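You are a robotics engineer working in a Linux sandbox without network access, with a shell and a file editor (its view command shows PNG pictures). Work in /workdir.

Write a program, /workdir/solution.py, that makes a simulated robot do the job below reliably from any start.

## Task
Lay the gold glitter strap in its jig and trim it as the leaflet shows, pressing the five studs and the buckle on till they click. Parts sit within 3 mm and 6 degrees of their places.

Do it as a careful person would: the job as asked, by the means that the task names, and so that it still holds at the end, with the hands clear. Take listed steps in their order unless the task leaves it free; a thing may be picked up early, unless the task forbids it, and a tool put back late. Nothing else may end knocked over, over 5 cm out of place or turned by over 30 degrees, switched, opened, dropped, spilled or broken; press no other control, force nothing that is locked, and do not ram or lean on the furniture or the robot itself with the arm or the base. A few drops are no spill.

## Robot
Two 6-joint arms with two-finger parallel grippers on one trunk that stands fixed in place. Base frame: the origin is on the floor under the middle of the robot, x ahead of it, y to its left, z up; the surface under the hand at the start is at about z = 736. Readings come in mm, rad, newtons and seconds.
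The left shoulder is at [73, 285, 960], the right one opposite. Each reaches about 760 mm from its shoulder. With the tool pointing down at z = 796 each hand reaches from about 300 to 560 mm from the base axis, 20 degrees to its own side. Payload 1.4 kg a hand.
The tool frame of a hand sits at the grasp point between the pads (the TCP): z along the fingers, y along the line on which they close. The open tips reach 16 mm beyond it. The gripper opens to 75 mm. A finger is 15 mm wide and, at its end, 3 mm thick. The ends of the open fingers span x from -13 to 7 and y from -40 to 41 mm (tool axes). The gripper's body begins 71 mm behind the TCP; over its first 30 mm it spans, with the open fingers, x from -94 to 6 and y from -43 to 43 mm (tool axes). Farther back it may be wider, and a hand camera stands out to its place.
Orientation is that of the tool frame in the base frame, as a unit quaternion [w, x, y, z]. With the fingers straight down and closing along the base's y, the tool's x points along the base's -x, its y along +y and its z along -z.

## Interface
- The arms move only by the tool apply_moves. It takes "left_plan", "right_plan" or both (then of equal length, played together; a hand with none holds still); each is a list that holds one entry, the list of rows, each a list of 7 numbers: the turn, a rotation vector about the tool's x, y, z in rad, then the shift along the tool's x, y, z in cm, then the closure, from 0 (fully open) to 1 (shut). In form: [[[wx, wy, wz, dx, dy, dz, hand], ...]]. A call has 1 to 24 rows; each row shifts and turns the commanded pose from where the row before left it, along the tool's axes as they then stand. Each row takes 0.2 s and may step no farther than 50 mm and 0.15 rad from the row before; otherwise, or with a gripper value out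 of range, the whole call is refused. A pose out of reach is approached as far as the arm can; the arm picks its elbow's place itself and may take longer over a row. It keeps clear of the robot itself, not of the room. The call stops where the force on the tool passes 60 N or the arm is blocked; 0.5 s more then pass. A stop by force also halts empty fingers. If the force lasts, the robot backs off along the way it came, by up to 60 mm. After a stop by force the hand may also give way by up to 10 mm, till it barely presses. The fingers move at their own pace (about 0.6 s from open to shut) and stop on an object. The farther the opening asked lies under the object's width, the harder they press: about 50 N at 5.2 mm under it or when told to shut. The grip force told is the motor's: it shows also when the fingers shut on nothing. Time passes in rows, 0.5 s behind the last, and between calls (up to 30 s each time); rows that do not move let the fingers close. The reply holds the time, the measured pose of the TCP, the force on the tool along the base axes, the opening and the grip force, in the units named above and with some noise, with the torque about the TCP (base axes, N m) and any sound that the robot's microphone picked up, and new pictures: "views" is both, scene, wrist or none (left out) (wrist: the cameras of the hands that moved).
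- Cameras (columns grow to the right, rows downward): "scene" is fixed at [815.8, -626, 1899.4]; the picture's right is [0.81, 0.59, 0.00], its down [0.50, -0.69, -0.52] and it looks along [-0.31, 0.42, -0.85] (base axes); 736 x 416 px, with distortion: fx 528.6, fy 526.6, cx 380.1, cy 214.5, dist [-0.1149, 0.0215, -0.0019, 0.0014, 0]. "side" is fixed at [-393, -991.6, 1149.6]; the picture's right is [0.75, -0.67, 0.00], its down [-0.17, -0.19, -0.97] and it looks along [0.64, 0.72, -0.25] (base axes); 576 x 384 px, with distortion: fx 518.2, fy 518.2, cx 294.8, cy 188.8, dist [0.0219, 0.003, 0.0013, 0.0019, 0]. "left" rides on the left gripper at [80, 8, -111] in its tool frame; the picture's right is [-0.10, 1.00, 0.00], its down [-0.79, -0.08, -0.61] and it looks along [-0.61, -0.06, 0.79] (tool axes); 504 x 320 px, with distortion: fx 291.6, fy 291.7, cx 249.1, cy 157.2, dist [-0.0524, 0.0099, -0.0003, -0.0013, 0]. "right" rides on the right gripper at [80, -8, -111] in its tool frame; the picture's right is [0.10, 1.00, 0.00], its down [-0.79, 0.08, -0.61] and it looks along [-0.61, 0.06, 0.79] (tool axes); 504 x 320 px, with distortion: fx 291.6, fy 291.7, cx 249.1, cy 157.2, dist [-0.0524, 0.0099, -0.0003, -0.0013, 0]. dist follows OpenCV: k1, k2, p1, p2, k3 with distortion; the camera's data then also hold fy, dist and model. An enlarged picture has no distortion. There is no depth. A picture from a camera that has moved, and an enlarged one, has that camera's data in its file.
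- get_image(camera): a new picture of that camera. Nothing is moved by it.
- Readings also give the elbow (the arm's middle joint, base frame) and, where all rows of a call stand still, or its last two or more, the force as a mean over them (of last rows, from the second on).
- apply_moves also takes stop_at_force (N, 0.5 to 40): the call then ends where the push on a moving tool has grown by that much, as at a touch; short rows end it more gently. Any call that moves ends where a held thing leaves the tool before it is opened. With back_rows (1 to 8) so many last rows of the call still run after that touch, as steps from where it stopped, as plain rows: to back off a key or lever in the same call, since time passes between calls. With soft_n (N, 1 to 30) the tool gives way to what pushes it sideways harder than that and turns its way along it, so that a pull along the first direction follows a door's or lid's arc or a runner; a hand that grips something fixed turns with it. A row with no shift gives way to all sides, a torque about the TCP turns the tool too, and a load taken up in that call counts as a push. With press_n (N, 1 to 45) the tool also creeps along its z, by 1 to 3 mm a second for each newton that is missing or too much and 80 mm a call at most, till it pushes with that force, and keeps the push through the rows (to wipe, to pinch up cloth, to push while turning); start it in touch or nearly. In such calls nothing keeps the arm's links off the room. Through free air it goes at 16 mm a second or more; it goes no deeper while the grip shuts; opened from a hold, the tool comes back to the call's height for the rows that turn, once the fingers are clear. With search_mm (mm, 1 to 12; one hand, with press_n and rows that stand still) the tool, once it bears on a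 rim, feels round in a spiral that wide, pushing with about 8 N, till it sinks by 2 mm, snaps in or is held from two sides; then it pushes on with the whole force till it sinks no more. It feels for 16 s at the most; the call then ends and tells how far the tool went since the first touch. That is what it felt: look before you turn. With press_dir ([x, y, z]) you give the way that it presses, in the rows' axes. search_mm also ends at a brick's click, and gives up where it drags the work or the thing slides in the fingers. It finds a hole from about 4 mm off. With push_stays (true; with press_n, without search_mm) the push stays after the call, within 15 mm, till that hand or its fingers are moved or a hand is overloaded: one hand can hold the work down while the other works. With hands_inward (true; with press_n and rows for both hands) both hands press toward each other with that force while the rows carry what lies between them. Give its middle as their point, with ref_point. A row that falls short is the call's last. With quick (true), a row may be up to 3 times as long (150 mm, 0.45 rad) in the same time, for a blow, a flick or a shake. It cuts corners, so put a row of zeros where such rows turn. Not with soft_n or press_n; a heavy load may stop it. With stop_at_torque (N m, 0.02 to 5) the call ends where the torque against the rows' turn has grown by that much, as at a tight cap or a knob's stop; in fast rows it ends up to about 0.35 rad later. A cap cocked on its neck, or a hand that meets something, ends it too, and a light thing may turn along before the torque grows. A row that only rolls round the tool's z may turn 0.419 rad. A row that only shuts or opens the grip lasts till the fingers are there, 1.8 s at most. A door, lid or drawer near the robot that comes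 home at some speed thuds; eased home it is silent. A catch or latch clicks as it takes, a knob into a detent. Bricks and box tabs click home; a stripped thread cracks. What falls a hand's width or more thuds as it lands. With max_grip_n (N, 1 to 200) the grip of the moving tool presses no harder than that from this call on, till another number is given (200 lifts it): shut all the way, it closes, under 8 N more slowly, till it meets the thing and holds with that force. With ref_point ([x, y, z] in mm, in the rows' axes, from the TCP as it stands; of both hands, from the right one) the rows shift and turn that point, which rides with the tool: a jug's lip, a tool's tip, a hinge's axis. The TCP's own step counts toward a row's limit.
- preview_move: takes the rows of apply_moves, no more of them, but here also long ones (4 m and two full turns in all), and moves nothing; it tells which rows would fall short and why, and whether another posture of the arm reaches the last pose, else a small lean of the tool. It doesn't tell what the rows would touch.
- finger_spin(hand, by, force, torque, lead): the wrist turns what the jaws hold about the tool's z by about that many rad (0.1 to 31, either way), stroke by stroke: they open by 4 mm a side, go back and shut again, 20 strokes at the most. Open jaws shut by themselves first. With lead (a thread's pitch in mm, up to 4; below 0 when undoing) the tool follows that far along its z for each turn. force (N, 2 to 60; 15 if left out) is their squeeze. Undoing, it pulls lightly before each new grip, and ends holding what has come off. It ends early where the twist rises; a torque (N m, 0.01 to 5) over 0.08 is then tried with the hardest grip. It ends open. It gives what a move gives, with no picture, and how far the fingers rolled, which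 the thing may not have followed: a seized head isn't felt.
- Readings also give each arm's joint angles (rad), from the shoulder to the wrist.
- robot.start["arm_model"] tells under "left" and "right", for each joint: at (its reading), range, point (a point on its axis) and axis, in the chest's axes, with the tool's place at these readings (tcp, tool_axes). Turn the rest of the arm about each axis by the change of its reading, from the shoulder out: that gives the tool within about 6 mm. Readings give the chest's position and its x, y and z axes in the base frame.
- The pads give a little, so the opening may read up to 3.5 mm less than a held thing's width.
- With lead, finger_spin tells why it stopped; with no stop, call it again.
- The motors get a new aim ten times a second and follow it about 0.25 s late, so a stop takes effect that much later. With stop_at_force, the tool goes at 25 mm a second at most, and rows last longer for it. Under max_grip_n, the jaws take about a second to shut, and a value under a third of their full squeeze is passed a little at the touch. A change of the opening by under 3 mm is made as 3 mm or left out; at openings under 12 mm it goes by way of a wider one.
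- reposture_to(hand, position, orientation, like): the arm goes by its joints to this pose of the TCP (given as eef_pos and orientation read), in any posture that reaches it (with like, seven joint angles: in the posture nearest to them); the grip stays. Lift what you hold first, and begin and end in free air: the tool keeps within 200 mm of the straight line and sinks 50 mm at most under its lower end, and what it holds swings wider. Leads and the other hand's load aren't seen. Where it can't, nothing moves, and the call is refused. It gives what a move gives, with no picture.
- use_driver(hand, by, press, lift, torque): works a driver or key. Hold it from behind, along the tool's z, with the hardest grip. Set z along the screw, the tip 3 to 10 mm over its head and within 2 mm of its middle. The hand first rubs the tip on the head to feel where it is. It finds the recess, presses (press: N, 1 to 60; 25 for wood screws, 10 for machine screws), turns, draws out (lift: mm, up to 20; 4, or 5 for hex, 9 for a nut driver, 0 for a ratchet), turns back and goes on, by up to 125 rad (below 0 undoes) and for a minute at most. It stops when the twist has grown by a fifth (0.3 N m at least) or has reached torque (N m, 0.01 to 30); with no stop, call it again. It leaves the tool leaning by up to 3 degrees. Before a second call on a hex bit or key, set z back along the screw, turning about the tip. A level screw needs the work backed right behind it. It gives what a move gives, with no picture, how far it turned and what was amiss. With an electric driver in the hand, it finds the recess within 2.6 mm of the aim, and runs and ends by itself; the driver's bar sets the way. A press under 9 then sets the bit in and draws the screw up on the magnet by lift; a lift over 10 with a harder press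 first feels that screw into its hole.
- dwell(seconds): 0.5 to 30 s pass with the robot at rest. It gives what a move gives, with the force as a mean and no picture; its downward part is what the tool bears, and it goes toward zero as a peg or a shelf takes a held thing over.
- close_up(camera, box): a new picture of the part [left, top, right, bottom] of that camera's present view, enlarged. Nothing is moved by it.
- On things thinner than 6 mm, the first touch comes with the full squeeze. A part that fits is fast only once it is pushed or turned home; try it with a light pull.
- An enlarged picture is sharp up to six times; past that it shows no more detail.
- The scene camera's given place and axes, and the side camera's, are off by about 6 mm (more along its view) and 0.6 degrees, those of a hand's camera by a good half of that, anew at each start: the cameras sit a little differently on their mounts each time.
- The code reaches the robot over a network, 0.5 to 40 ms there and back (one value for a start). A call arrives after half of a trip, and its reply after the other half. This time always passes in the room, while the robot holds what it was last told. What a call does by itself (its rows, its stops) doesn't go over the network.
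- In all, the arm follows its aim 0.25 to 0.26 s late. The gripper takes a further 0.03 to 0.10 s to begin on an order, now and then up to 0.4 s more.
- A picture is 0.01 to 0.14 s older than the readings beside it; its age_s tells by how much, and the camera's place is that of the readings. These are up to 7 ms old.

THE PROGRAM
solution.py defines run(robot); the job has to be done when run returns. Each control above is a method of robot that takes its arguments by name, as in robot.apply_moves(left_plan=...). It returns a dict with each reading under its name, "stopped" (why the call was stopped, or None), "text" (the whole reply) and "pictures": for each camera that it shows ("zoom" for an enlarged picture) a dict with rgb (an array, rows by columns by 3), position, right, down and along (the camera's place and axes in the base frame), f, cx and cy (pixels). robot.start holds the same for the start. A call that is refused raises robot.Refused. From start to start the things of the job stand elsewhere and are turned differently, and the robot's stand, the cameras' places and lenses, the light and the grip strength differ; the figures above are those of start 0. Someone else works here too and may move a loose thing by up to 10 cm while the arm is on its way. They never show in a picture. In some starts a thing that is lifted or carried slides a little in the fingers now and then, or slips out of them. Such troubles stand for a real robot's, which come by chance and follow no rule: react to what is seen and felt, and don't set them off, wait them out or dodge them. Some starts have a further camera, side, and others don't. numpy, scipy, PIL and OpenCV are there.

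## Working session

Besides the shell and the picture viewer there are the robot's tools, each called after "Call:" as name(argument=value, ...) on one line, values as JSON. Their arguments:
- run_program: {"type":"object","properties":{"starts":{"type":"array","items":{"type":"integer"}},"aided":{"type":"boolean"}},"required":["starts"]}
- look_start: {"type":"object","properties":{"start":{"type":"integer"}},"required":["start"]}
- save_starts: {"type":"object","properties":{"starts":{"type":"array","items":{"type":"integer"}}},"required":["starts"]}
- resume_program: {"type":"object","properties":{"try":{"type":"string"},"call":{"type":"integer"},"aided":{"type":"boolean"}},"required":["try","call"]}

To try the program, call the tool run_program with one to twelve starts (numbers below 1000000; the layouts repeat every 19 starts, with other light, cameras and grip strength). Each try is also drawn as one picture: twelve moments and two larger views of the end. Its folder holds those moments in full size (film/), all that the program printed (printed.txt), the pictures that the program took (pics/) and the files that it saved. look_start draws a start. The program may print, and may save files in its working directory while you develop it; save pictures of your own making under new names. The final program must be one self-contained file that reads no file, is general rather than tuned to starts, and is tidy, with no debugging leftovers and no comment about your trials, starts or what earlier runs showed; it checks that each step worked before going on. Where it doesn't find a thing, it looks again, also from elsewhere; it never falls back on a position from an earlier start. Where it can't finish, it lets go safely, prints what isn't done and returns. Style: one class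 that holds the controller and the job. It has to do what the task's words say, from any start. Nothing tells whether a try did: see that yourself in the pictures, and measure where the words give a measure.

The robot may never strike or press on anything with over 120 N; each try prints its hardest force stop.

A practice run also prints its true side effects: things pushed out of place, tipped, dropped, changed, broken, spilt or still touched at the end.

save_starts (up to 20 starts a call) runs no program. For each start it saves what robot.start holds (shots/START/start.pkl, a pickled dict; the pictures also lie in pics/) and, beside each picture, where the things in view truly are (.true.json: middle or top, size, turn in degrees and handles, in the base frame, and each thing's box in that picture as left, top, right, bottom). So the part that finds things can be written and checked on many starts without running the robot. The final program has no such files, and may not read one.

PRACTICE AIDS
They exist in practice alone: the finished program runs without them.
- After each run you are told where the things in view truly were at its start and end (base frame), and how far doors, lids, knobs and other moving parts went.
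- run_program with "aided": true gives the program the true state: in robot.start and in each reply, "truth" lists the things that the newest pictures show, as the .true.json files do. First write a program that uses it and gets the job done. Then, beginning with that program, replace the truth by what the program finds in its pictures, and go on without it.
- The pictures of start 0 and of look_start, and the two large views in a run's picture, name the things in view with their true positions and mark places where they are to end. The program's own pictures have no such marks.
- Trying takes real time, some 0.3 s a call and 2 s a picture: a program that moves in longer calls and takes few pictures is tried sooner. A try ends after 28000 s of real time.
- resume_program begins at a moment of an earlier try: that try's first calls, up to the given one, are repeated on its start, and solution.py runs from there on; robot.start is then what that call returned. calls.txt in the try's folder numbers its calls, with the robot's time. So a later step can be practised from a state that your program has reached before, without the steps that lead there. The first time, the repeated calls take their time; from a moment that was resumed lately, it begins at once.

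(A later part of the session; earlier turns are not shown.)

```bash
cd /workdir && cat src/h_job.py
```

```text
    # ------------------------------------------------------------ measuring parts

    def views_of(self, arm, part, frame, reach):
        if part is self.strap:
            return self.snap_along(arm, frame, reach)
        return [self.snap(arm, apply(frame, 5 * UP), self.scale * part.kind.radius + reach + 3)]

    def shape_of(self, part, but=None):
        """The shape that a part shows: what is fast on the strap belongs to it, what is loose only hides."""
        fast, loose = [], []
        for trim in self.parts[part.step + 1:]:
            place = trim.place - part.place * (part is not self.strap)
            if part is self.strap and trim.clicked and trim.seated and trim is not but:
                fast.append((trim.kind.shape, place))
            elif trim.seated and (part is self.strap or not place[:2].any()):
                loose.append(lathe(product([trim.kind.radius + 2], (0.2, trim.kind.height))) + place)
        return joined(part.kind.shape, fast, loose)

    def sight(self, arm, part, frame, reach):
        """Measure a part that should lie within reach of a pose; whether it is there."""
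        kind, shape, views = part.kind, self.shape_of(part), self.views_of(arm, part, frame, reach)
        if is_toppled(kind, frame):
            points = apply(frame, self.scale * shape.points)
            frame = pose((*points[:, :2].mean(0), points[:, 2].min()))
        if part is self.strap:
            turns = [np.array(turn) * reach / 600 for turn in product((0, -4, 4), (0, -1, 1), (0, -1, 1, -2, 2))]
            depths, spread = (0, -reach / 2, reach / 2), (reach, reach, reach / 2, 0.1, 0.05, 0.1)
        else:
            turns = [yaw * UP for yaw in ((0,) if kind.round else (0, -0.12, 0.12, -0.25, 0.25, -0.4, 0.4))]
            depths, spread = (0,), (reach, reach, 3, 0.01, 0.01, 0.001 if kind.round else 0.2)
        ray = unit(frame[:3, 3] - views[0].camera[:3, 3])
        guesses = [pose(depth * ray) @ frame @ pose(turn=turn) for depth in depths for turn in turns]
        fit = locate(views, shape, guesses, self.scale, reach, spread, 0.7 + kind.radius / 150, 5)
        fit = refine(views, shape, fit.frame, self.scale, frame, spread, 0.4 + kind.radius / 300)
        if part is not self.strap and not part.seated:
            other = fit_slanted(views, kind, self.scale, [frame], reach + 2, 0.55 + kind.radius / 150)
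            fit = other if other.quality > max(0.35, (1.7 if kind.round else 1.18) * fit.quality) else fit
        mistakable = part.seated != (part is self.strap)  # a trim for the glitter, a loose strap for the jig's plate
        if fit.quality < GOOD_FIT * (1.6 if mistakable else 1):
            return False
        alike = fit.frame @ like_turns(kind)
        part.frame, part.lost = alike[np.square(alike - part.frame).sum((1, 2)).argmin()], False
        return True

    def sight_load(self, arm):
        """Measure how a hand holds its load, which may have slid or tipped between the fingers."""
        part, kind, shape = arm.load, arm.load.kind, self.shape_of(arm.load)
        views = self.views_of(arm, part, self.hand(arm) @ arm.held, 5)
        tool, grain = views[0].tool, 0.3 + kind.radius / 300
        part.frame, gripped = tool @ arm.held, tool @ arm.gripped
        yaws = (0,) if kind.round else np.array((0, -1, 1, -2, 2, -3, 3)) * 2 / (kind.radius + 5)
        tips = np.array((0, -1, 1, -2, 2, -3, 3, -4, 4)) * 2 / (kind.radius + 10)
        pivot = tool @ pose(apply(arm.held, self.scale * kind.grip_at + 3 * UP))
        still = [gripped @ pose(turn=yaw * UP) for yaw in yaws]
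        moved = [raised(pivot @ pose(turn=(0, tip, 0)) @ inv(pivot) @ guess, -drop)
                 for drop, tip, guess in product(np.arange(0, 0.6 * kind.height, 4), tips, still)]
        fits = []
        for guesses, reach, spread in ((still, 4, (1.5, 1.5, 1.5, 0.015, 0.015)), (moved, 10, (2, 2, 8, 0.15, 0.15))):
            spread = (*spread, 0.001 if kind.round else 0.1)
            frame = locate(views, shape, guesses, self.scale, reach, spread, 1.8 * grain, reach // 2).frame
            fits.append(refine(views, shape, frame, self.scale, gripped, spread, grain))
        slid = fits[1].quality > 1.2 * fits[0].quality
        if fits[int(slid)].quality < GOOD_FIT:
            raise RuntimeError(f"the {part.name} isn't seen in the hand")
        arm.held = inv(tool) @ fits[int(slid)].frame
        if slid:
            arm.gripped = arm.held

    def sight_seat(self, arm, part):
        """Measure what a part is set on: the jig, or the strap round its post."""
        if part is self.strap:
            support, shape = self.jig, self.jig.kind.shape
            views = self.snap_along(arm, support.known, 10)
        else:
            support, shape = self.strap, self.shape_of(self.strap, part)
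            views = [self.snap(arm, apply(support.frame, self.scale * part.place * (1, 1, 0)), 65)]
        for view in views:
            cover(view, self.clouds(part, view.tool @ arm.held if arm.load else self.seat(part)), 1.5)
        spread = (4, 4, 0.8, 0.01, 0.01, 0.015)
        fit = locate(views, shape, [support.frame, support.known], self.scale, 7, spread, 1.0)
        fit = refine(views, shape, fit.frame, self.scale, support.known, spread, 0.6)
        if fit.quality < GOOD_FIT:
            raise RuntimeError(f"the seat of the {part.name} isn't seen")
        support.frame = fit.frame

    def seat(self, part):
        support = self.jig if part is self.strap else self.strap
        return support.frame @ pose(self.scale * part.place, part.yaw * UP)

    def off_seat(self, part, frame):
        """How far a pose of a part is shifted and turned from its seat."""
        seat, period = self.seat(part), 2 * np.pi / part.kind.symmetry
        yaw = (heading(inv(seat) @ frame) + period / 2) % period - period / 2
        return frame[:3, 3] - seat[:3, 3], 0.0 if part.kind.round else yaw

    # ------------------------------------------------------------ planning

    def grips(self, part):
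        """The ways to hold a part. The strap is held by its tall post, or by the stud on that."""
        if part is self.strap:
            stacked = sum(trim.seated for trim in self.parts[1:3]) + self.parts[3].clicked
            part.kind.grip_at[2], width = ((10, 5), (14, 5), (22, 5), (22.3, 15))[stacked]
            part.kind.widths = dict.fromkeys(part.kind.widths, width)
        return grips_on(part.kind, self.scale, part.frame)

    def grip_costs(self, arm, part, frame, opening):
        """The strain of each way to hold a part at a pose, with the fingers opened by so much."""
        grips = self.grips(part)
        costs = np.zeros(grips.tools.shape[:2])
        for width in set(grips.widths):
            tools = frame @ grips.tools[grips.widths == width]
            costs[grips.widths == width] = self.strain(arm, tools.reshape(-1, 4, 4), width + opening, part).reshape(
                tools.shape[:2])
        return costs + grips.costs[:, None]

    def free_spots(self, part):
        """Poses on the bare table where a part can wait for another grip, or from which a stud falls upright."""
        ends, yaws = (np.linspace(-105, 105, 8), range(0, 360, 30)) if part is self.strap else ([0], [0])
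        spots = np.array(level_poses(product(range(-280, 281, 40), range(-140, 101, 30), [0]), yaws))
        centres = spots[:, None, :3, 3] + spots[:, None, :3, 0] * np.c_[ends] + 20 * UP
        room = clearance(self.obstacles(part), centres, min(part.kind.radius, 20), 25, floor=False)
        room = np.minimum(room, centres[..., 1].min(1) - TABLE_TOP[0][1] - 30)
        spots = spots[room >= min(25, np.sort(room)[-12])]
        if is_toppled(part.kind, part.frame):
            slants = [pose(turn=yaw * DEG * UP) @ slanted(part.kind, self.scale, lean(part.frame) - righting * DEG)
                      for yaw, righting in product(range(0, 360, 45), (42, 60))]
            spots = np.vstack(spots[:, None] @ slants)
        return spots

    def plan(self, part):
        """The easiest way to take a part to its seat, or to a spot from where that is easier."""
        grips, spots = self.grips(part), self.free_spots(part)
        tools = spots[:, None, None] @ grips.tools[:, ::part.kind.symmetry // 12 or 1]
        at_seat = [2 * self.grip_costs(arm, part, self.seat(part), 11).min(1) for arm in self.arms]
        at_spots = [self.strain(arm, tools.reshape(-1, 4, 4)).reshape(tools.shape[:3]).min(2) for arm in self.arms]
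        onward = np.hstack([spot + seat for spot, seat in zip(at_spots, at_seat)]).min(1)
        if is_toppled(part.kind, part.frame):
            at_seat, onward = np.full(np.shape(at_seat), np.inf), 0
        onward += 2.3 * 3 ** part.halts + norm(spots[:, :2, 3], axis=1) / 500
        moves = []
        for arm, seat, spot in zip(self.arms, at_seat, at_spots):
            here = self.grip_costs(arm, part, part.frame, 12)
            costs = here.min(1) + np.vstack([seat, 0.3 * spot + onward[:, None]])
            stop, way = np.unravel_index(costs.argmin(), costs.shape)
            moves.append(Record(cost=costs.min(), arm=arm, tool=grips.tools[way, here[way].argmin()],
                                width=grips.widths[way], halt=spots[stop - 1] if stop else None))
        move = min(moves, key=lambda move: move.cost)
        if np.isinf(move.cost):
            self.rule_out(part, part.frame)
            raise RuntimeError(f"the {part.name} is out of reach")
        return move

    def plan_in_place(self, part, frame):
        """The easiest grip on a part at a pose, if it may be with the arm that is at work."""
        grips = self.grips(part)
        costs = np.array([self.grip_costs(arm, part, frame, 10) + 1.5 * arm.parked for arm in self.arms])
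        side, way, turn = np.unravel_index(costs.argmin(), costs.shape)
        return Record(arm=self.arms[side], tool=grips.tools[way, turn], width=grips.widths[way])

    def easiest(self, arm, frames):
        """The strain of the easiest way to bring the load to any of these poses, and the load's pose for it."""
        frames = (frames[:, None] @ like_turns(arm.load.kind)).reshape(-1, 4, 4)
        costs = self.strain(arm, frames @ inv(arm.held), self.gap(arm) + 12, arm.load) + 10 * lean(frames)
        return costs.min(), frames[costs.argmin()]

    # ------------------------------------------------------------ handling parts

    def fetch(self, part):
        """Go to a loose part and lift it; if it lies otherwise than thought, only note how it lies."""
        move, planned = self.plan(part), part.frame
        arm = move.arm
        arm.gap = OPEN
        try:
            self.travel(arm, raised(planned @ move.tool, LIFT))
        except RuntimeError:
            if part.troubles > 1:
                self.confirm(arm, part)
            raise
        self.confirm(arm, part)
        if not part.lost and apart(planned, part.frame) < 18:
            self.grasp(move, part)
            part.halt = move.halt
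            self.lift(arm)

    def grasp(self, move, part):
        arm, planned = move.arm, part.frame
        arm.gap = min(move.width + 14, OPEN)
        for height, within, reach in ((28 if part is self.strap else 18, 2, 8), (4, 1.5, 4)):
            self.settle(arm, raised(part.frame @ move.tool, height), within)
            if not self.sight(arm, part, part.frame, reach) or apart(planned, part.frame) > 18:
                raise RuntimeError(f"the {part.name} isn't under the fingers")
            self.settle(arm, raised(part.frame @ move.tool, height), 2.5)
        self.settle(arm, part.frame @ move.tool, 1.2)
        self.set_gap(arm, 0)
        if not max(2.0, move.width - 5) < self.gap(arm) < move.width + 2:
            raise RuntimeError(f"the fingers missed the {part.name}")
        held = inv(self.hand(arm)) @ part.frame
        arm.load, arm.troubles = part, 0
        arm.gripped = arm.held = pose((0, -apply(held, self.scale * part.kind.grip_at)[1], 0)) @ held

    def release(self, arm):
        """Open the fingers as far as their neighbours allow, and lift the hand."""
        part, hand, arm.load = arm.load, self.hand(arm), None
        if part:
            part.frame = hand @ arm.held
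        gaps = self.gap(arm) + np.array([8, 11, 15, 20])
        self.set_gap(arm, min(gaps, key=lambda gap: self.strain(arm, raised(hand, 3)[None], gap, part)[0] - gap / 6))
        self.lift(arm)

    def set_down(self, arm, spots):
        """Leave the load on the table. A stud that was toppled has to be sought anew, by its colour."""
        part, toppled = arm.load, is_toppled(arm.load.kind, arm.load.frame)
        cost, frame = self.easiest(arm, spots)
        if np.isinf(cost):
            raise RuntimeError(f"there is no place to leave the {part.name}")
        self.travel(arm, raised(frame @ inv(arm.held), LIFT))
        self.settle(arm, raised(frame @ inv(arm.held), 18), 2.5)
        self.lower(arm, 24)
        self.release(arm)
        part.lost, part.halts = toppled, part.halts + (not toppled)

    def deliver(self, arm, part):
        """Bring the load to its halt or, if this grip allows it, into its seat."""
        self.sight_load(arm)
        halt, part.halt = part.halt, None
        cost, frame = self.easiest(arm, (self.seat(part) if halt is None else halt)[None])
        if cost > 8 * 2 ** part.halts or is_toppled(part.kind, part.frame):
            return self.set_down(arm, self.free_spots(part))
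        if halt is not None:
            return self.set_down(arm, halt[None])
        self.travel(arm, raised(frame @ inv(arm.held), LIFT))
        self.engage(arm, part, inv(self.seat(part)) @ frame)
        part.seated, self.strap.checked = True, False
        if part.clicks:
            self.press(arm, part, arm.held[:3, 3])
        else:
            self.bed_in(arm, part)
        self.release(arm)

    def engage(self, arm, part, turn):
        """Dab the load lightly on its seat, correcting by what the camera sees, until it sinks in."""
        top = self.scale * part.slide
        for height, within in ((top + 10, 2.5), (top + 4, 1.5)):
            self.settle(arm, raised(self.seat(part) @ turn @ inv(arm.held), height), within)
            self.sight_load(arm)
            self.sight_seat(arm, part)
        touch = raised(self.seat(part) @ turn, top)
        self.settle(arm, raised(touch @ inv(arm.held), 3), 1.2)
        lead = arm.aim - self.joints(arm)
        depth, force = (6, 0.6) if top > 10 else (3, 3)  # a push would drag a part aside that slides far
        path = [self.solve(arm, raised(touch @ inv(arm.held), height)) + lead for height in (13, 13, 7, 3, 0, -depth)]
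        path = np.array(path + [self.push(arm, path[-1], force * way, arm.held[:3, 3])
                                for way in (-UP, *circle(1 / 3, -1, count=6), -UP)])
        aims = [np.zeros(3)] * 4 + [*circle(1.2, 0, count=4), *circle(2.2, 0, count=6)]
        for attempt, aim in enumerate(aims):
            self.send(arm, path if attempt else path[3:])
            self.sight_seat(arm, part)
            hand = self.hand(arm)
            shift, yaw = self.off_seat(part, hand @ arm.held)
            if part.clicked or norm(shift[:2]) + abs(yaw) * part.span < 2.5 and shift[2] < top - 2.3:
                return
            ray = (hand @ arm.held - hand @ arm.mount)[:3, 3]
            shift = shift + ray * np.clip(top - shift[2], -2, 2) / ray[2]
            path += self.wrist_step(arm, 0.7 * (aim - shift), -0.7 * yaw)
            path[:2] += LIFT_LEAD * min(1, norm(shift[:2]) / 10) ** 2  # far off, the load may hang behind its post
            path[5:] += (path[4] - path[3]) / 2 * (norm(shift[:2]) < 1)  # well aimed, it may have stopped short
        raise RuntimeError(f"the {part.name} doesn't go into its seat")

    def bed_in(self, arm, part):
        """Push the strap or a ring gently down into its seat, and turn it straight."""
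        self.lower(arm, max(0, self.off_seat(part, self.hand(arm) @ arm.held)[0][2]) + 3)
        for _ in range(5):
            self.sight_load(arm)
            self.sight_seat(arm, part)
            yaw = self.off_seat(part, self.hand(arm) @ arm.held)[1]
            if abs(yaw) < 1.5 * DEG:
                break
            self.send(arm, [arm.aim + self.wrist_step(arm, (0, 0), -yaw)])
        self.bear_down(arm, 2.5)

    def press(self, arm, part, point):
        """Bear down on a part, as straight as the arm can and ever harder, till it clicks; then ease off."""
        joints = self.joints(arm)
        way = min(np.vstack([circle(slant, -1) for slant in (0, 0.06, 0.12, 0.18, 0.24)]),
                  key=lambda way: max(1.05, effort(arm.side, joints, self.push(arm, joints, 52 * way, point))))
        for force in (12, 22, 31, 38, 44, 49, 54, 57):
            if part.clicked or self.force(arm) > 48:
                break
            aim, now = self.push(arm, joints, force * way, point), self.joints(arm)
            self.send(arm, np.linspace(arm.aim, now + (aim - now) / max(1, effort(arm.side, now, aim)), 3)[1:])
        self.bear_down(arm, 0.4 * self.force(arm))
        self.bear_down(arm, 5)

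    def press_on_top(self, part):
        """Press a part that stands on its posts home with the tips of the nearly shut fingers."""
        height = self.scale * (part.kind.height - part.kind.grip_at[2]) + 2.5
        move = self.plan_in_place(part, raised(self.seat(part), height))
        arm = move.arm
        arm.gap = 2
        self.travel(arm, raised(self.seat(part) @ move.tool, LIFT))
        for lift, within in ((14, 2.5), (5, 1.5)):
            self.settle(arm, raised(self.seat(part) @ move.tool, height + lift), within)
            self.sight_seat(arm, part)
        self.settle(arm, raised(self.seat(part) @ move.tool, height + 3), 1.2)
        self.lower(arm, 7)
        self.press(arm, part, apply(inv(self.hand(arm)) @ self.seat(part), height * UP))
        if not part.clicked:
            raise RuntimeError(f"the {part.name} doesn't click")
        self.lift(arm)

    def overlook(self):
        """Bring a hand to where its camera sees the whole jig from one side; that arm."""
        ways = np.array(list(product(range(50, 131, 10), (-15, 0, 15, 30)))) * DEG
        tools = np.array([hand_pose((0, 0, BED), yaw, tilt) @ pose(-85 * UP) for yaw, tilt in ways])
        costs = np.array([self.strain(arm, tools, OPEN) + 5 * np.cos(ways[:, 0]) ** 2 + 3 * arm.parked
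                          for arm in self.arms])
        side, way = np.unravel_index(costs.argmin(), costs.shape)
        arm = self.arms[side]
        if apart(self.hand(arm), tools[way]) > 22:
            arm.gap = OPEN
            self.travel(arm, tools[way])
        return arm

    def inspect(self, part):
        """Look whether a part sits as it should; if it doesn't, see to it."""
        arm = self.overlook()
        self.sight_seat(arm, part)
        part.lost = not any(self.sight(arm, part, self.seat(part), reach) for reach in (8, 15))
        shift, yaw = self.off_seat(part, part.frame)
        if part is self.strap:
            ends = np.outer((-1, 1), (part.span, 0, 0))
            part.seated = np.abs(apply(part.frame, ends) - apply(self.seat(part), ends)).max() < 2.5
        else:
            part.seated = norm(shift[:2]) < 4 and shift[2] < 6
        if part.lost or not part.seated:
            part.seated = part.clicked = False
        elif part.clicks and not part.clicked:
            self.strap.checked = False
            self.press_on_top(part)
        elif not part.clicks and abs(yaw) > 3 * DEG:
            self.strap.checked = False
            move = self.plan_in_place(part, part.frame)
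            self.travel(move.arm, raised(part.frame @ move.tool, LIFT))
            self.grasp(move, part)
            self.bed_in(move.arm, part)
            self.release(move.arm)
        else:
            part.checked, part.turns = True, 0
            part.known = pose(part.frame[:3, 3], heading(part.frame) * UP)

    # ------------------------------------------------------------ the job

    def prepare(self):
        """Find the jig, calibrate the arms on it, and note what stands and lies round it."""
        self.find_jig()
        hand_views = []
        self.note_parts(self.survey(hand_views), [self.strap])
        for arm in self.arms[::-1]:
            self.calibrate(arm)
            hand_views.append(self.face_leaflet(arm))
        self.note_parts(self.survey(hand_views), self.parts)

    def advance(self, part):
        """Do the next thing that a part needs. Once the strap is off the table, all that is missing is sought."""
        arm = next((arm for arm in self.arms if arm.load), None)
        missing = [other for other in self.parts if other.lost and (other is part or part.step and not other.sought)]
        if arm and (arm.load is not part or arm.troubles > 1):
            self.set_down(arm, self.free_spots(arm.load))
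        elif arm:
            self.deliver(arm, part)
        elif part.seated:
            self.inspect(part)
        elif missing:
            self.find(missing[0])
        else:
            self.fetch(part)

    def back_off(self):
        """After a trouble: stop pushing, feel whether the load is still there, and draw the hand up."""
        for arm in self.arms:
            if not arm.parked:
                arm.troubles += 1
                self.ill_poses.append(self.hand(arm))
                self.send(arm, [self.joints(arm)] * 4)
                if arm.load and self.gap(arm) < 2:
                    arm.load.seated, arm.load = True, None  # it may have fallen into its seat: look there first
                if arm.gap == 0 and (not arm.load or arm.load.seated):
                    self.release(arm)
                elif self.hand(arm)[2, 3] < 2 * LIFT:
                    self.lift(arm)
                self.renew_aim(arm)

    def complete(self):
        """Go through all parts in their order, till each is seen to sit right; whether that took only looks."""
        for part in self.parts:
            part.checked = False
        steps, troubled = 0, False
        while part := next((part for part in self.parts if not part.checked), None):
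            steps, part.turns = steps + 1, part.turns + 1
            if part.troubles > 11 or part.turns > 60:
                raise RuntimeError(f"the {part.name} can't be set")
            try:
                if troubled:
                    self.back_off()
                troubled = False
                self.advance(part)
            except RuntimeError as trouble:
                print(f"Trouble with the {part.name}: {trouble}")
                part.troubles += 1
                troubled, self.strap.checked = True, False
        return steps == len(self.parts)

    def withdraw(self):
        """Leave what is held on the table and take the hands away."""
        for _ in range(4):
            with suppress(RuntimeError, self.robot.Refused):
                self.back_off()
                for arm in self.arms:
                    if arm.load:
                        self.set_down(arm, self.free_spots(arm.load))
                return self.park()

    def work(self):
        try:
            self.prepare()
            if not any(self.complete() for _ in range(7)):  # work on one part may disturb those before it
                raise RuntimeError("no look finds all parts right at once")
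            print("Done: the strap lies in its jig with all its trims on.")
        except Exception as trouble:
            print(f"Stopped: {trouble}. Not done:", ", ".join(part.name for part in self.parts if not part.checked))
        finally:
            self.withdraw()


def run(robot):
    StrapTrimmer(robot).work()
```

```bash
cd /workdir && cat src/a_head.py src/d_find.py; cat dev/hooks.py dev/wrap.py; cat dev/t67.py dev/t68.py
```

```text
"""Lay the glitter strap in its jig and trim it as the leaflet shows.

Lengths are in mm, angles in rad, forces in N. A pose is a 4 x 4 matrix.
"""
import re
from contextlib import suppress
from itertools import product
from types import SimpleNamespace as Record

import cv2
import numpy as np
from numpy.linalg import inv, norm
from scipy import ndimage
from scipy.optimize import least_squares
from scipy.spatial import ConvexHull
from scipy.spatial.transform import Rotation

DEG = np.pi / 180
UP = np.array([0.0, 0.0, 1.0])
LEVER = np.array([1, 1, 1, 100, 100, 100])       # makes a twist's turn count like a shift
GOOD_FIT = 0.22                                  # share of a shape's outline that has to lie on edges
PLAN_PIXEL = 0.7                                 # size of a pixel in a plan of the table
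GOLD = [(-0.9, 2), (0, 0.5), (0.15, 3)]          # lightness, redness and yellowness of a stud's side

# The work at its nominal size; one measured factor scales all of it.
BED = 22.0                                       # top of the jig's bed
STRAP_TOP, SHORT_TOP, TALL_TOP = 4.0, 11.0, 27.5  # top of the strap, its short posts, its tall post
POSTS = np.array([(14, 0), (-26, 0), (54, 0), (-50, 0), (78, 0), (-88, -11), (-88, 11)], float)

# The robot. Joints: swing, shoulder, elbow, wrist pitch, wrist sway, roll.
JOINT_LOW = np.array([-1.8, -1.53, 0.28, -1.53, -1.53, -2.05])
JOINT_HIGH = np.array([1.8, 2.05, 3.04, 1.53, 1.53, 2.05])
JOINT_SPARE = np.array([0.2, 0.25, 0.22, 0.05, 0.53, 0.07])  # what a planned pose leaves of the range
JOINT_EASE = np.array([0.1, 0.1, 0.5, 0.15, 0.6, 0.2])  # with less than this left besides, a joint works worse
JOINT_STIFFNESS = np.array([80e3, 80e3, 80e3, 10e3, 10e3, 10e3])  # N mm per rad
UPPER_ARM, FOREARM, FOREARM_RISE = 264.0, np.hypot(245, 60), np.arctan2(60, 245)
WRIST_DROP, WRIST_IN_TOOL = 74.0, np.array([-44.0, 0.0, -166.3])
FINGERS_DOWN = np.diag([-1.0, 1.0, -1.0])
FINGER_FRONT = 7.0
OPEN = 75.0
BETWEEN_TIPS = np.array([0.0, 0.0, 10.0])
TUCKED = np.array([(0, 0.3, 1.6, 1.0, 0, 0), (0, -0.15, 2.1, 1.2, 0, 0)])  # the arm drawn up, and drawn in
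LIFT_LEAD = np.array([0, -0.017, -0.009, 0.007, 0, 0])  # what the joints' friction takes from a lift
BODY = [((-100, 190), (-455, 455), (790, 895)), ((0, 125), (255, 345), (885, 1030)),
        ((0, 125), (-345, -255), (885, 1030))]   # the robot's plate and the feet of its arms
LIFT = 45.0                                      # height from which the hand comes down on a thing
TABLE = 739.0                                    # rough height of the table, till it is measured
TABLE_TOP = (-460, -220), (420, 300)             # the part of it that is searched, in the jig's frame
FINGER = ((16, -8, 2.8), (-5, -23, 6.5), (-58, -94, 31), (-72, -94, 31))  # z, back, thickness


# ---------------------------------------------------------------- poses

def pose(place=(0, 0, 0), turn=(0, 0, 0)):
    """The pose with this place and rotation vector."""
    out = np.eye(4)
    out[:3, :3] = cv2.Rodrigues(np.array(turn, float))[0]
    out[:3, 3] = place
    return out


def apply(frame, points):
    return np.asarray(points, float) @ frame[:3, :3].T + frame[:3, 3]


def nudged(frame, twist):
    """The pose shifted by twist[:3] and turned about its own place by twist[3:]."""
    out = pose(frame[:3, 3] + twist[:3], twist[3:6])
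    out[:3, :3] = out[:3, :3] @ frame[:3, :3]
    return out


def twist_between(first, second):
    """The twist that nudges the first pose into the second."""
    turn = Rotation.from_matrix(second[:3, :3] @ first[:3, :3].T).as_rotvec()
    return np.r_[second[:3, 3] - first[:3, 3], turn]


def apart(first, second):
    """How far two poses lie apart, with a degree counting as about a millimetre."""
    return norm(twist_between(first, second) * (1, 1, 1, 60, 60, 60))


def raised(frame, height):
    return pose(height * UP) @ frame


def heading(frame):
    return np.arctan2(frame[1, 0], frame[0, 0])


def lean(frame):
    return np.arccos(np.clip(frame[..., 2, 2], -1, 1))


def unit(vectors):
    return vectors / np.maximum(norm(vectors, axis=-1, keepdims=True), 1e-12)


# ---------------------------------------------------------------- finding things

def level_poses(places, yaws):
    return [pose(place, yaw * DEG * UP) for place in places for yaw in yaws]


def slanted(kind, scale, slant):
    """The pose of a part that touches the table with its axis at a slant, its middle over the origin."""
    frame = pose(turn=(0, slant, 0)) @ pose(-5 * scale * UP)
    return raised(frame, -apply(frame, scale * kind.shape.points)[:, 2].min())


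def fit_slanted(views, kind, scale, frames, reach, grain):
    """The best fit of a part that doesn't lie level at any of these poses, but leans or has toppled there."""
    fits = []
    for slant, step in ((90, 10), (135, 20), (180, 360)) if kind.round else ((11, 45), (24, 30)):
        turns = np.array(level_poses([(0, 0, 0)], range(0, 360, step)))
        guesses = np.vstack([frame @ turns @ slanted(kind, scale, slant * DEG) @ inv(turns) for frame in frames])
        fits.append(locate(views, kind.shape, list(guesses), scale, reach, (9, 9, 1.5, 0.1, 0.1, 0.2), grain))
    return max(fits, key=lambda fit: fit.quality)


def is_toppled(kind, frame):
    return kind.round and lean(frame) > 1


def tints(plan):
    """Lightness, redness and yellowness of each pixel, counted from those of the table."""
    red, green, blue = np.log(cv2.blur(plan.rgb, (3, 3)).astype(np.float32) + 30).transpose(2, 0, 1)
    tint = np.dstack([(red + green + blue) / 3, red - green, green - blue])
    table = (plan.cover == 0) & (np.abs(tint[..., 1] + 0.08) < 0.12) & (np.abs(tint[..., 2] - 0.16) < 0.15)
    return tint - np.median(tint[table if table.any() else ~table][::7], 0)


def roughness(plan, size):
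    """How strongly the lightness changes within about so many pixels."""
    grey = cv2.GaussianBlur(plan.tones.mean(2), (0, 0), 0.7)
    return np.abs(grey - cv2.medianBlur(grey, 5)) if size < 3 else np.abs(grey - cv2.blur(grey, (size, size)))


def has_tint(tint, ranges):
    low, high = np.transpose(ranges)
    return ((tint > low) & (tint < high)).all(-1)


def peaks(image, size, count):
    """The pixels of the highest local maxima of an image that is smoothed over this size."""
    small = cv2.GaussianBlur(cv2.blur(image.astype(np.float32), (3, 3))[::3, ::3], (0, 0), size / 3)
    rows, columns = np.nonzero((small == ndimage.maximum_filter(small, int(size) | 3))
                               & (small > max(0.03, 0.15 * small.max())))
    return 3 * np.c_[columns, rows][np.argsort(-small[rows, columns])[:count]]


def spot_jig(plan):
    """The fits of the jig, at its nominal size, with its stop on any blue patch."""
    red, green, blue = plan.rgb.astype(float).transpose(2, 0, 1)
    eye, shape, fits = plan.camera[:3, 3], jig_shape(), []
    for pixel in peaks((blue > 1.5 * red) & (blue > 1.15 * green) & (blue > 50), 6, 400):
        stop = on_level(plan, pixel, BED)
        ring = sample(plan.rgb, project(plan, stop + circle(50, -12, count=72))[None])[0].astype(float)
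        if (ring[:, 0] > 1.25 * ring[:, 2]).mean() < 0.06 or (ring[:, 1] > ring[:, 2]).mean() < 0.6:
            continue  # neither the wooden plate nor the table lies round it
        yaws = np.arange(0, 360, 2)
        for depths in ((1, 0.94, 1.06), np.linspace(0.88, 1.12, 17)):
            guesses = level_poses([eye + (stop - eye) * depth for depth in depths], yaws)
            fits.append(locate([plan], shape, [guess @ pose((122, 0, -BED)) for guess in guesses], 1, 18,
                               (40, 40, 40, 0.002, 0.002, 0.1), 2, 4))
            yaws = heading(fits[-1].frame) / DEG + np.arange(-3, 4)
    return fits


def spot_leaflet(views):
    """The solids of the leaflet that stands on the table behind the jig."""
    shape, fits = leaflet_shape(), []
    guesses = level_poses(product(range(-175, 176, 35), range(100, 201, 25), [0]), range(-12, 13, 3))
    for size, view in product(np.linspace(0.93, 1.08, 6), views):
        for frame in search(view, shape, guesses, size, 20, 5)[:4]:
            frame[2, 3] = 0
            fits.append((refine(views, shape, frame, size, frame, (50, 50, 0.05, 0.002, 0.002, 0.1), 5), size))
    if not fits:
        return []
    fit, size = max(fits, key=lambda entry: entry[0].quality)
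    return [apply(fit.frame, size * cloud) for cloud in shape.clouds]


def spot_rest(plan):
    """The solids of the rest that stands beyond the jig's stop."""
    shape = rest_shape()
    fit = locate([plan], shape, [pose((-245, 0, 0))], 1, 40, (50, 50, 0.5, 0.002, 0.002, 0.02), 2.5)
    return [apply(fit.frame, cloud) for cloud in shape.clouds]


def spot_strap(plan, kind, scale):
    """The fits of the strap to the largest patches of gold glitter."""
    glitter = has_tint(tints(plan), kind.tint) * (plan.cover == 0) * np.minimum(roughness(plan, 1), 0.02)
    glitter = cv2.GaussianBlur(glitter, (0, 0), 7 / PLAN_PIXEL)
    patches = ndimage.label(glitter > 0.6 * glitter.max())[0]
    fits = []
    for label in 1 + np.argsort(-np.bincount(patches.ravel())[1:])[:2]:
        pixels = np.argwhere(patches == label)[:, ::-1]
        if len(pixels) * PLAN_PIXEL ** 2 < 1200:
            continue
        axis = np.linalg.eigh(np.cov(pixels.T))[1][:, -1]
        unseen = np.clip(230 * scale - np.ptp(pixels @ axis) * PLAN_PIXEL, 0, 120)
        ends = pixels.mean(0) + np.outer((-115, 115), axis) / PLAN_PIXEL
        for square_end, round_end in (ends, ends[::-1]):
            guesses = []
            for heights in ((6, 6), (20, 20), (6, 20), (20, 6), (6, 38), (38, 6)):
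                first, last = map(on_level, (plan, plan), (square_end, round_end), heights)
                x, y, z = unit(last - first)
                guesses += [pose((first + last) / 2, (np.arctan2(y, x) + yaw * DEG) * UP) @ pose(turn=(0, -z, 0))
                            @ pose(turn=(roll * DEG, 0, 0)) @ pose(-STRAP_TOP * UP)
                            for yaw in (0, -1.5, 1.5, -3, 3) for roll in (0, -17, 17, -34, 34)]
            fits.append(locate([plan], kind.shape, guesses, scale, 15 + unseen / 2,
                               (20, 20, 10, 0.2, 0.08, 0.1), 1.6, 6))
    return fits


def patches(plan, tinted, radius, levels):
    """For each patch of a colour, the places where a part would lie: on the table, or on the jig's levels."""
    edges = cv2.blur(roughness(plan, 9), (7, 7)) > 0.025
    for pixel in peaks(tinted & edges & (plan.cover == 0), 0.6 * radius / PLAN_PIXEL, 8):
        places = [on_level(plan, pixel, level + 9) - 9 * UP for level in (0, *levels)]
        if min(*pixel, *(plan.size - pixel)) > 8:
            yield places[:1] + [place for place in places[1:] if (np.abs(place[:2]) < (150, 50)).all()]


def spot_toppled(plan, kind, scale, tint, levels=()):
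    """The fits of a toppled stud to the patches of a colour; they count less, as they have more ways to fit."""
    fits = [fit_slanted([plan], kind, scale, level_poses(places, [0]), 10, 0.9)
            for places in patches(plan, has_tint(tints(plan), tint), kind.radius, levels) if kind.round]
    return [Record(frame=fit.frame, quality=0.65 * fit.quality) for fit in fits]


def spot_small(plan, kind, scale, levels=()):
    """The fits of a ring, stud or buckle to the patches that have its colour."""
    tinted = has_tint(tints(plan), kind.tint) & (plan.cover == 0)
    fits = [locate([plan], kind.shape, level_poses(places, np.arange(0, 360 / kind.symmetry, 10)), scale,
                   kind.radius, (9, 9, 3, 0.03, 0.03, 0.3), 0.9)
            for places in patches(plan, tinted, kind.radius, levels)]
    for fit in fits:
        skin = project(plan, apply(fit.frame, scale * kind.skin))
        fit.quality *= sample(tinted.astype(np.float32), skin[None]).mean() ** 0.5 * min(1, 1.5 * fit.share)
    return fits


FORCE=0
TR=[]; FITS=[]; _refine=refine; CUR=Record(job=None,recent=[])
def say(*a):
    j=CUR.job; TR.append(f'{len(j.robot.log)} '+' '.join(' '.join(f'{x:.2f}' if isinstance(x,float) else str(x) for x in a).split()))
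    if not getattr(CUR,'replay',0): open('trace.txt','a').write(TR[-1]+'\n')
def refine(views,shape,frame,scale,prior,spread,grain):
    f=_refine(views,shape,frame,scale,prior,spread,grain); CUR.last=Record(views=views,shape=shape,fit=f,scale=scale,prior=prior,spread=spread,grain=grain); CUR.recent=CUR.recent[-30:]+[CUR.last]; return f
def keep(tag,l=None):
    l=l or CUR.last; l.tag=f'{len(CUR.job.robot.log)} {tag} {l.fit.quality:.2f}'
    if getattr(CUR,'replay',0) and (CUR.replay==1 or len(CUR.job.robot.log) in CUR.replay): l.views=[Record(**{**vars(v),'cover':v.cover.copy()}) for v in l.views]; FITS.append(l)
    return l
def tw(a,b): return twist_between(a,b)*[1,1,1,57.3,57.3,57.3]
class Dev(StrapTrimmer):
    def __init__(s,r): CUR.job=s; s.verbose=False; s.t0=_t.time(); s.brief=[]; s.pecking=0; super().__init__(r)
    def verdict(s):
        T=[t for _,_,o in s.robot.log for t in o.get('truth') or []]; last=lambda w:[t for t in T if w in t['name']][-1]
        if not T or not s.leaflet: return ''
        y=last('glitter')['yaw']; lf=[t for t in T if 'leaf' in t['name']]; st=last('glitter')
        F=inv(pose(st['centre'],y*DEG*UP))@pose(lf[0]['centre'],lf[0]['yaw']*DEG*UP); e=(s.leaflet[0].mean(0)-apply(F,(0,-19,0)))[:2].round()
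        return f"yaws {[(last(w)['yaw']-y+o+p/2)%p-p/2 for w,o,p in (('large',0,60),('small',30,60),('buckle',0,180))]} leaf err {e} moved {np.ptp([t['centre'] for t in lf],axis=0).max()}"
    def finish(s): print(' '.join(s.brief),s.verdict(),'| real',round(_t.time()-s.t0),'cpu',round(_t.process_time()))
    def fitline(s,tag,l=None,*x):
        l=keep(tag,l); say(' ',tag,'q',float(l.fit.quality),tw(l.prior,l.fit.frame).round(1),'sd',round(float(np.sqrt(np.diag(l.fit.doubt))[:3].max()),1),*x)
    def sight_jig(s,arm): super().sight_jig(arm); s.jq=getattr(s,'jq',[])+[f'{len(s.robot.log)}:{keep("jig").fit.quality:.2f}']
    def first_views(s):
        for i,v in enumerate(super().first_views()):
            if i: s.brief.append('HAND')
            elif FORCE:
                for w in v: w.rgb=w.rgb*0
            yield v
    def prepare(s): super().prepare(); say('JIG',float(s.scale),float(s.first.scale),tw(s.first.base,s.scene_base).round(1),'leaf',s.leaflet[0].mean(0).round(),round(np.ptp(s.leaflet[0][:,2])),'missing',[p.name for p in s.parts if p.lost])
    def calibrate(s,arm):
        super().calibrate(arm); say('CAL',arm.name,'scale',f'{s.scale:.4f}','off',(arm.offsets/DEG).round(1),'mount',tw(arm.told_mount,arm.mount).round(1),*s.jq); s.jq=[]
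    def sight(s,arm,part,*a):
        CUR.recent=[]; o=super().sight(arm,part,*a); l=min(CUR.recent,key=lambda l:norm(l.fit.frame[:3,3]-part.frame[:3,3])) if o else max(CUR.recent,key=lambda l:l.fit.quality); l.prior=a[0]; s.fitline("see",l,*([] if o else ["NO"])); return o
    def sight_load(s,arm,*a):
        g=arm.gripped
        try: return super().sight_load(arm,*a)
        finally:
            L=[l for l in CUR.recent if l.grain==CUR.last.grain][-2:]; k=int(g is not arm.gripped)
            s.fitline('load',L[k],'alt',float(L[1-k].fit.quality),*(['SLID',tw(g,arm.gripped).round(1)] if k else []))
            if k: s.brief.append('slid')
    def sight_seat(s,arm,part):
        try: return super().sight_seat(arm,part)
        finally:
            if arm.load: sh,yaw=s.off_seat(part,s.hand(arm)@arm.held); s.fitline('seat',None,'OFF',sh.round(1),round(yaw/DEG,1),s.true_rel(part),'F',s.reading[arm.name+'_ft_force'][2]); s.pecking+=1
            else: s.fitline('seat',None,s.true_rel(part))
    def plan(s,part):
        m=super().plan(part); say('PLAN',part.name,m.arm.name,float(m.cost),'tilt',round(np.arcsin(-m.tool[2,0])/DEG),'at',part.frame[:3,3].round(),round(lean(part.frame)/DEG),'halt',None if m.halt is None else m.halt[:2,3],'t',s.reading['time_s']); s.brief.append(f'[{part.step}{m.arm.name[0]}'+'T'*int(is_toppled(part.kind,part.frame))); return m
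    def find(s,part): say('FIND',part.name); s.brief.append('FIND'); super().find(part)
    def settle(s,arm,goal,within,*a):
        n=len(s.robot.log); super().settle(arm,goal,within,*a)
        if within<1.3 or len(s.robot.log)-n>7: say('  settle',len(s.robot.log)-n,tw(goal,s.hand(arm)).round(1))
    def set_gap(s,arm,gap):
        super().set_gap(arm,gap)
        if not gap: say('  gap',s.gap(arm),s.reading[arm.name+'_grasp_force'])
    def listen(s,r):
        if r.get('heard') or r.get('stopped'): say('HEARD',r.get('heard'),r.get('stopped')); s.brief.append(str(r.get('heard') or 'STOP'))
        return super().listen(r)
    def send(s,arm,path):
        super().send(arm,path)
        if s.verbose: say('    ',tw(s.verbose[0],s.hand(arm)).round(1),s.reading[arm.name+'_ft_force'],s.gap(arm))
    def true_rel(s,part):
        T=s.robot.truth
        if not T or part is s.strap: return ''
        st=[t for t in T if 'glitter' in t['name']]
        if not st: return ''
        F=pose(st[0]['centre'],st[0]['yaw']*DEG*UP)@pose((0,0,-13.75*s.scale))
        R=[(apply(inv(F),np.array(t['centre'])-t['size'][2]/2*UP)-s.scale*part.place,t['tilt']) for t in T if part.name.split()[-2:][0] in t['name'] or part.name.split()[0] in t['name']]
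        if not R: return ''
        r=min(R,key=lambda r:norm(r[0])); return f'true {r[0].round(1)} {r[1]}'
    def engage(s,arm,part,turn):
        s.inject(arm,'jig'); s.pecking=-2; H=s.hand(arm); say('ENGAGE q',s.joints(arm).round(2),'yaw',round(np.arctan2(-H[1,0],-H[0,0])/DEG))
        try: return super().engage(arm,part,turn)
        finally: s.brief.append(f'p{s.pecking}')
    def press(s,arm,part,point):
        s.verbose=[s.hand(arm)]; n=len(s.robot.log); say('PRESS','grip' if arm.load else 'top')
        try: return super().press(arm,part,point)
        finally: s.verbose=False; s.brief.append(('F' if arm.load else 'TOP')+str(round(max(o[arm.name+'_ft_force'][2] for _,_,o in s.robot.log[n:]))) if not getattr(CUR,'replay',0) else '')
    def inspect(s,part):
        say('INSPECT',part.name); super().inspect(part); o=part.checked
        sh,yaw=s.off_seat(part,part.frame); say('  ->',part.step,o,sh.round(1),round(yaw/DEG,1))
        if not o: s.brief.append(f'BAD{part.step}')
        return o
    def inject(s,arm,where):
        import os
        if not os.path.exists('/workdir/dev/inject') and not getattr(CUR,'inject',0): return
        if not hasattr(s,'todo'):
            rng=np.random.default_rng(int(s.robot.start['left_eef_pos'][0]*10+s.robot.start['right_eef_pos'][2]*1000)); s.todo={int(k):rng.choice(['mid','jig']) for k in rng.permutation(9)[:4]}
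        if arm.load and s.todo.get(arm.load.step)==where:
            del s.todo[arm.load.step]; say('DROP',where); s.brief.append('DROP'+where); g=1-(s.gap(arm)+6)/75
            s.reading=s.robot.apply_moves(**{arm.name+'_plan':[[[0]*6+[g]]*3+[[0]*6+[1]]*3]})
    def deliver(s,arm,part):
        if part.halt is None and getattr(s,'todo',{}).get(part.step)=='mid':
            H=s.hand(arm); s.send(arm,[s.solve(arm,pose(-H[:3,3]*(.4,.4,-.2))@H)])
        s.inject(arm,'mid'); super().deliver(arm,part)
    def back_off(s): say('BACKOFF'); s.brief.append('BACK'); super().back_off()
_print=print
def print(*a,**k):
    if CUR.job and str(a[0]).startswith(('Trouble','Stopped')): say(*a)
    _print(*a,**k)

# ======== dev wrapper
import pickle,time as _t,traceback
np.set_printoptions(precision=2,suppress=True,linewidth=200)
class Tap:
    def __init__(s,r): s.r=r; s.start=r.start; s.Refused=r.Refused; s.log=[]; s.truth=r.start.get('truth')
    def __getattr__(s,n):
        def f(**kw):
            o=getattr(s.r,n)(**kw); s.truth=o.get('truth') or s.truth
            e=dict(o); e['pictures']={k:{a:b for a,b in p.items() if a!='rgb'} for k,p in (o.get('pictures') or {}).items()}
            s.log.append((n,kw,e)); return o
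        return f
exec(open('/workdir/dev/hooks.py').read())
def run(robot):
    open('hooks.py','w').write(open('/workdir/dev/hooks'+'.py').read())
    tap=Tap(robot); resumed=robot.start.get('time_s',1)>0
    if resumed:
        exp=open('/workdir/dev/exp.py').read(); open('exp.py','w').write(exp)
        q=open('/workdir/dev/queue.txt').read().split(); open('/workdir/dev/queue.txt','w').write(' '.join(q[1:] or q)); print(q[0])
        tap.start,state=pickle.load(open(f'/workdir/dev/states/{q[0]}.pkl','rb'))
    job=Dev(tap)
    try:
        if resumed: vars(job).update(state); exec(exp,globals()); experiment(job)
        elif __import__('os').path.exists('/workdir/dev/fresh'): exec(open('/workdir/dev/exp.py').read(),globals()); experiment(job)
        else: job.work()
    except Exception: print(traceback.format_exc()[-400:])
    finally:
        pickle.dump((tap.start,tap.log),open('log.pkl','wb')); job.finish()
from jl import *
import re
from multiprocessing import Pool
P_=make_parts(); K={'large':P_[1].kind,'small':P_[2].kind,'yellow':P_[3].kind,'teal':P_[4].kind,'red':P_[6].kind,'trim':P_[8].kind}
def one(d):
    out=[]
    try: T=open(d+'/trace.txt').read()
    except: return out
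    cal={m[0]:(float(m[1]),np.array(m[2].split(),float)*DEG,np.array(m[3].split(),float)*[1,1,1,DEG,DEG,DEG]) for m in re.findall(r'CAL (\w+) scale (\S+) off \[(.*?)\] mount \[(.*?)\]',T)}
    if len(cal)<2: return out
    s,L=pickle.load(open(d+'/log.pkl','rb'))
    class R: start=s
    job=StrapTrimmer(R); arms={a.name:a for a in job.arms}
    P=sorted(glob.glob(d+'/pics/*_zoom.png'),key=lambda p:int(os.path.basename(p).split('_')[0]))
    Z=[(i+1,l) for i,l in enumerate(L) if 'zoom' in l[2]['pictures']]
    plans=[int(x) for x in re.findall(r'(\d+) PLAN (?!strap)',T)][:14]; sc=cal['left'][0]
    for n in plans:
        nx=[(i,l,p) for (i,l),p in zip(Z,P) if i>n][:1]
        if not nx: continue
        i,l,p=nx[0]; c=l[1]['camera']
        if c=='scene' or l[1]['box'][2]-l[1]['box'][0]<480: continue
        a=arms[c]; pic={**l[2]['pictures']['zoom'],'rgb':np.array(Image.open(p).convert('RGB'))}
        q=joints_at(a.side,camera_of(pic)@inv(a.told_mount)); tool=tool_at(a.side,q+cal[c][1])
        tr=[t for t in l[2].get('truth') or [] if t['name'].split()[0] in K and t['tilt']<5]
        if not tr: continue
        t=min(tr,key=lambda t:norm(np.array(t['centre'])[:2]-tool[:2,3]))
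        z=t['centre'][2]-t['size'][2]/2; v=make_view(pic,pose(-z*UP)@tool@nudged(a.told_mount,cal[c][2])); at=np.array([*t['centre'][:2],0.])
        if norm(at[:2]-tool[:2,3])>40: continue
        plan=plan_view([v],at[:2]-140,at[:2]+140,PLAN_PIXEL); k=K[t['name'].split()[0]]
        fit=locate([plan],k.shape,level_poses([at],t['yaw']+np.array([0,-4,4])),sc,14,(9,9,6,.03,.03,.1),.9)
        if fit.quality<.25: out.append((t['name'].split()[0],d[-12:],i,fit.quality,None,0)); continue
        px=project(plan,apply(fit.frame,sc*k.skin))
        best=max([f.quality for f in spot_small(plan,k,sc) if norm(f.frame[:2,3]-fit.frame[:2,3])<5]+[0])
        out.append((t['name'].split()[0],d[-12:],i,fit.quality,sample(tints(plan),px[None])[0],best))
    return out
if __name__=='__main__':
    D=[d for d in sorted(glob.glob('/workdir/runs/0[45]*')) if d.split('/')[-1]>'042' and '045_' not in d]
    pickle.dump(sum(Pool(2).map(one,D,1),[]),open('tints.pkl','wb'))
import pickle,numpy as np
np.set_printoptions(precision=2,suppress=True,linewidth=170)
R=pickle.load(open('tints.pkl','rb'))
for k in ('large','small','yellow','teal','red','trim'):
    r=[x for x in R if x[0]==k and x[4] is not None]; M=np.array([np.median(x[4],0) for x in r])
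    print(k,len(r),'nofit',sum(x[0]==k and x[4] is None for x in R),*[np.percentile(M[:,j],(0,3,50,97,100)) for j in range(3)],'spot',np.sort([x[5] for x in r])[:9])
```

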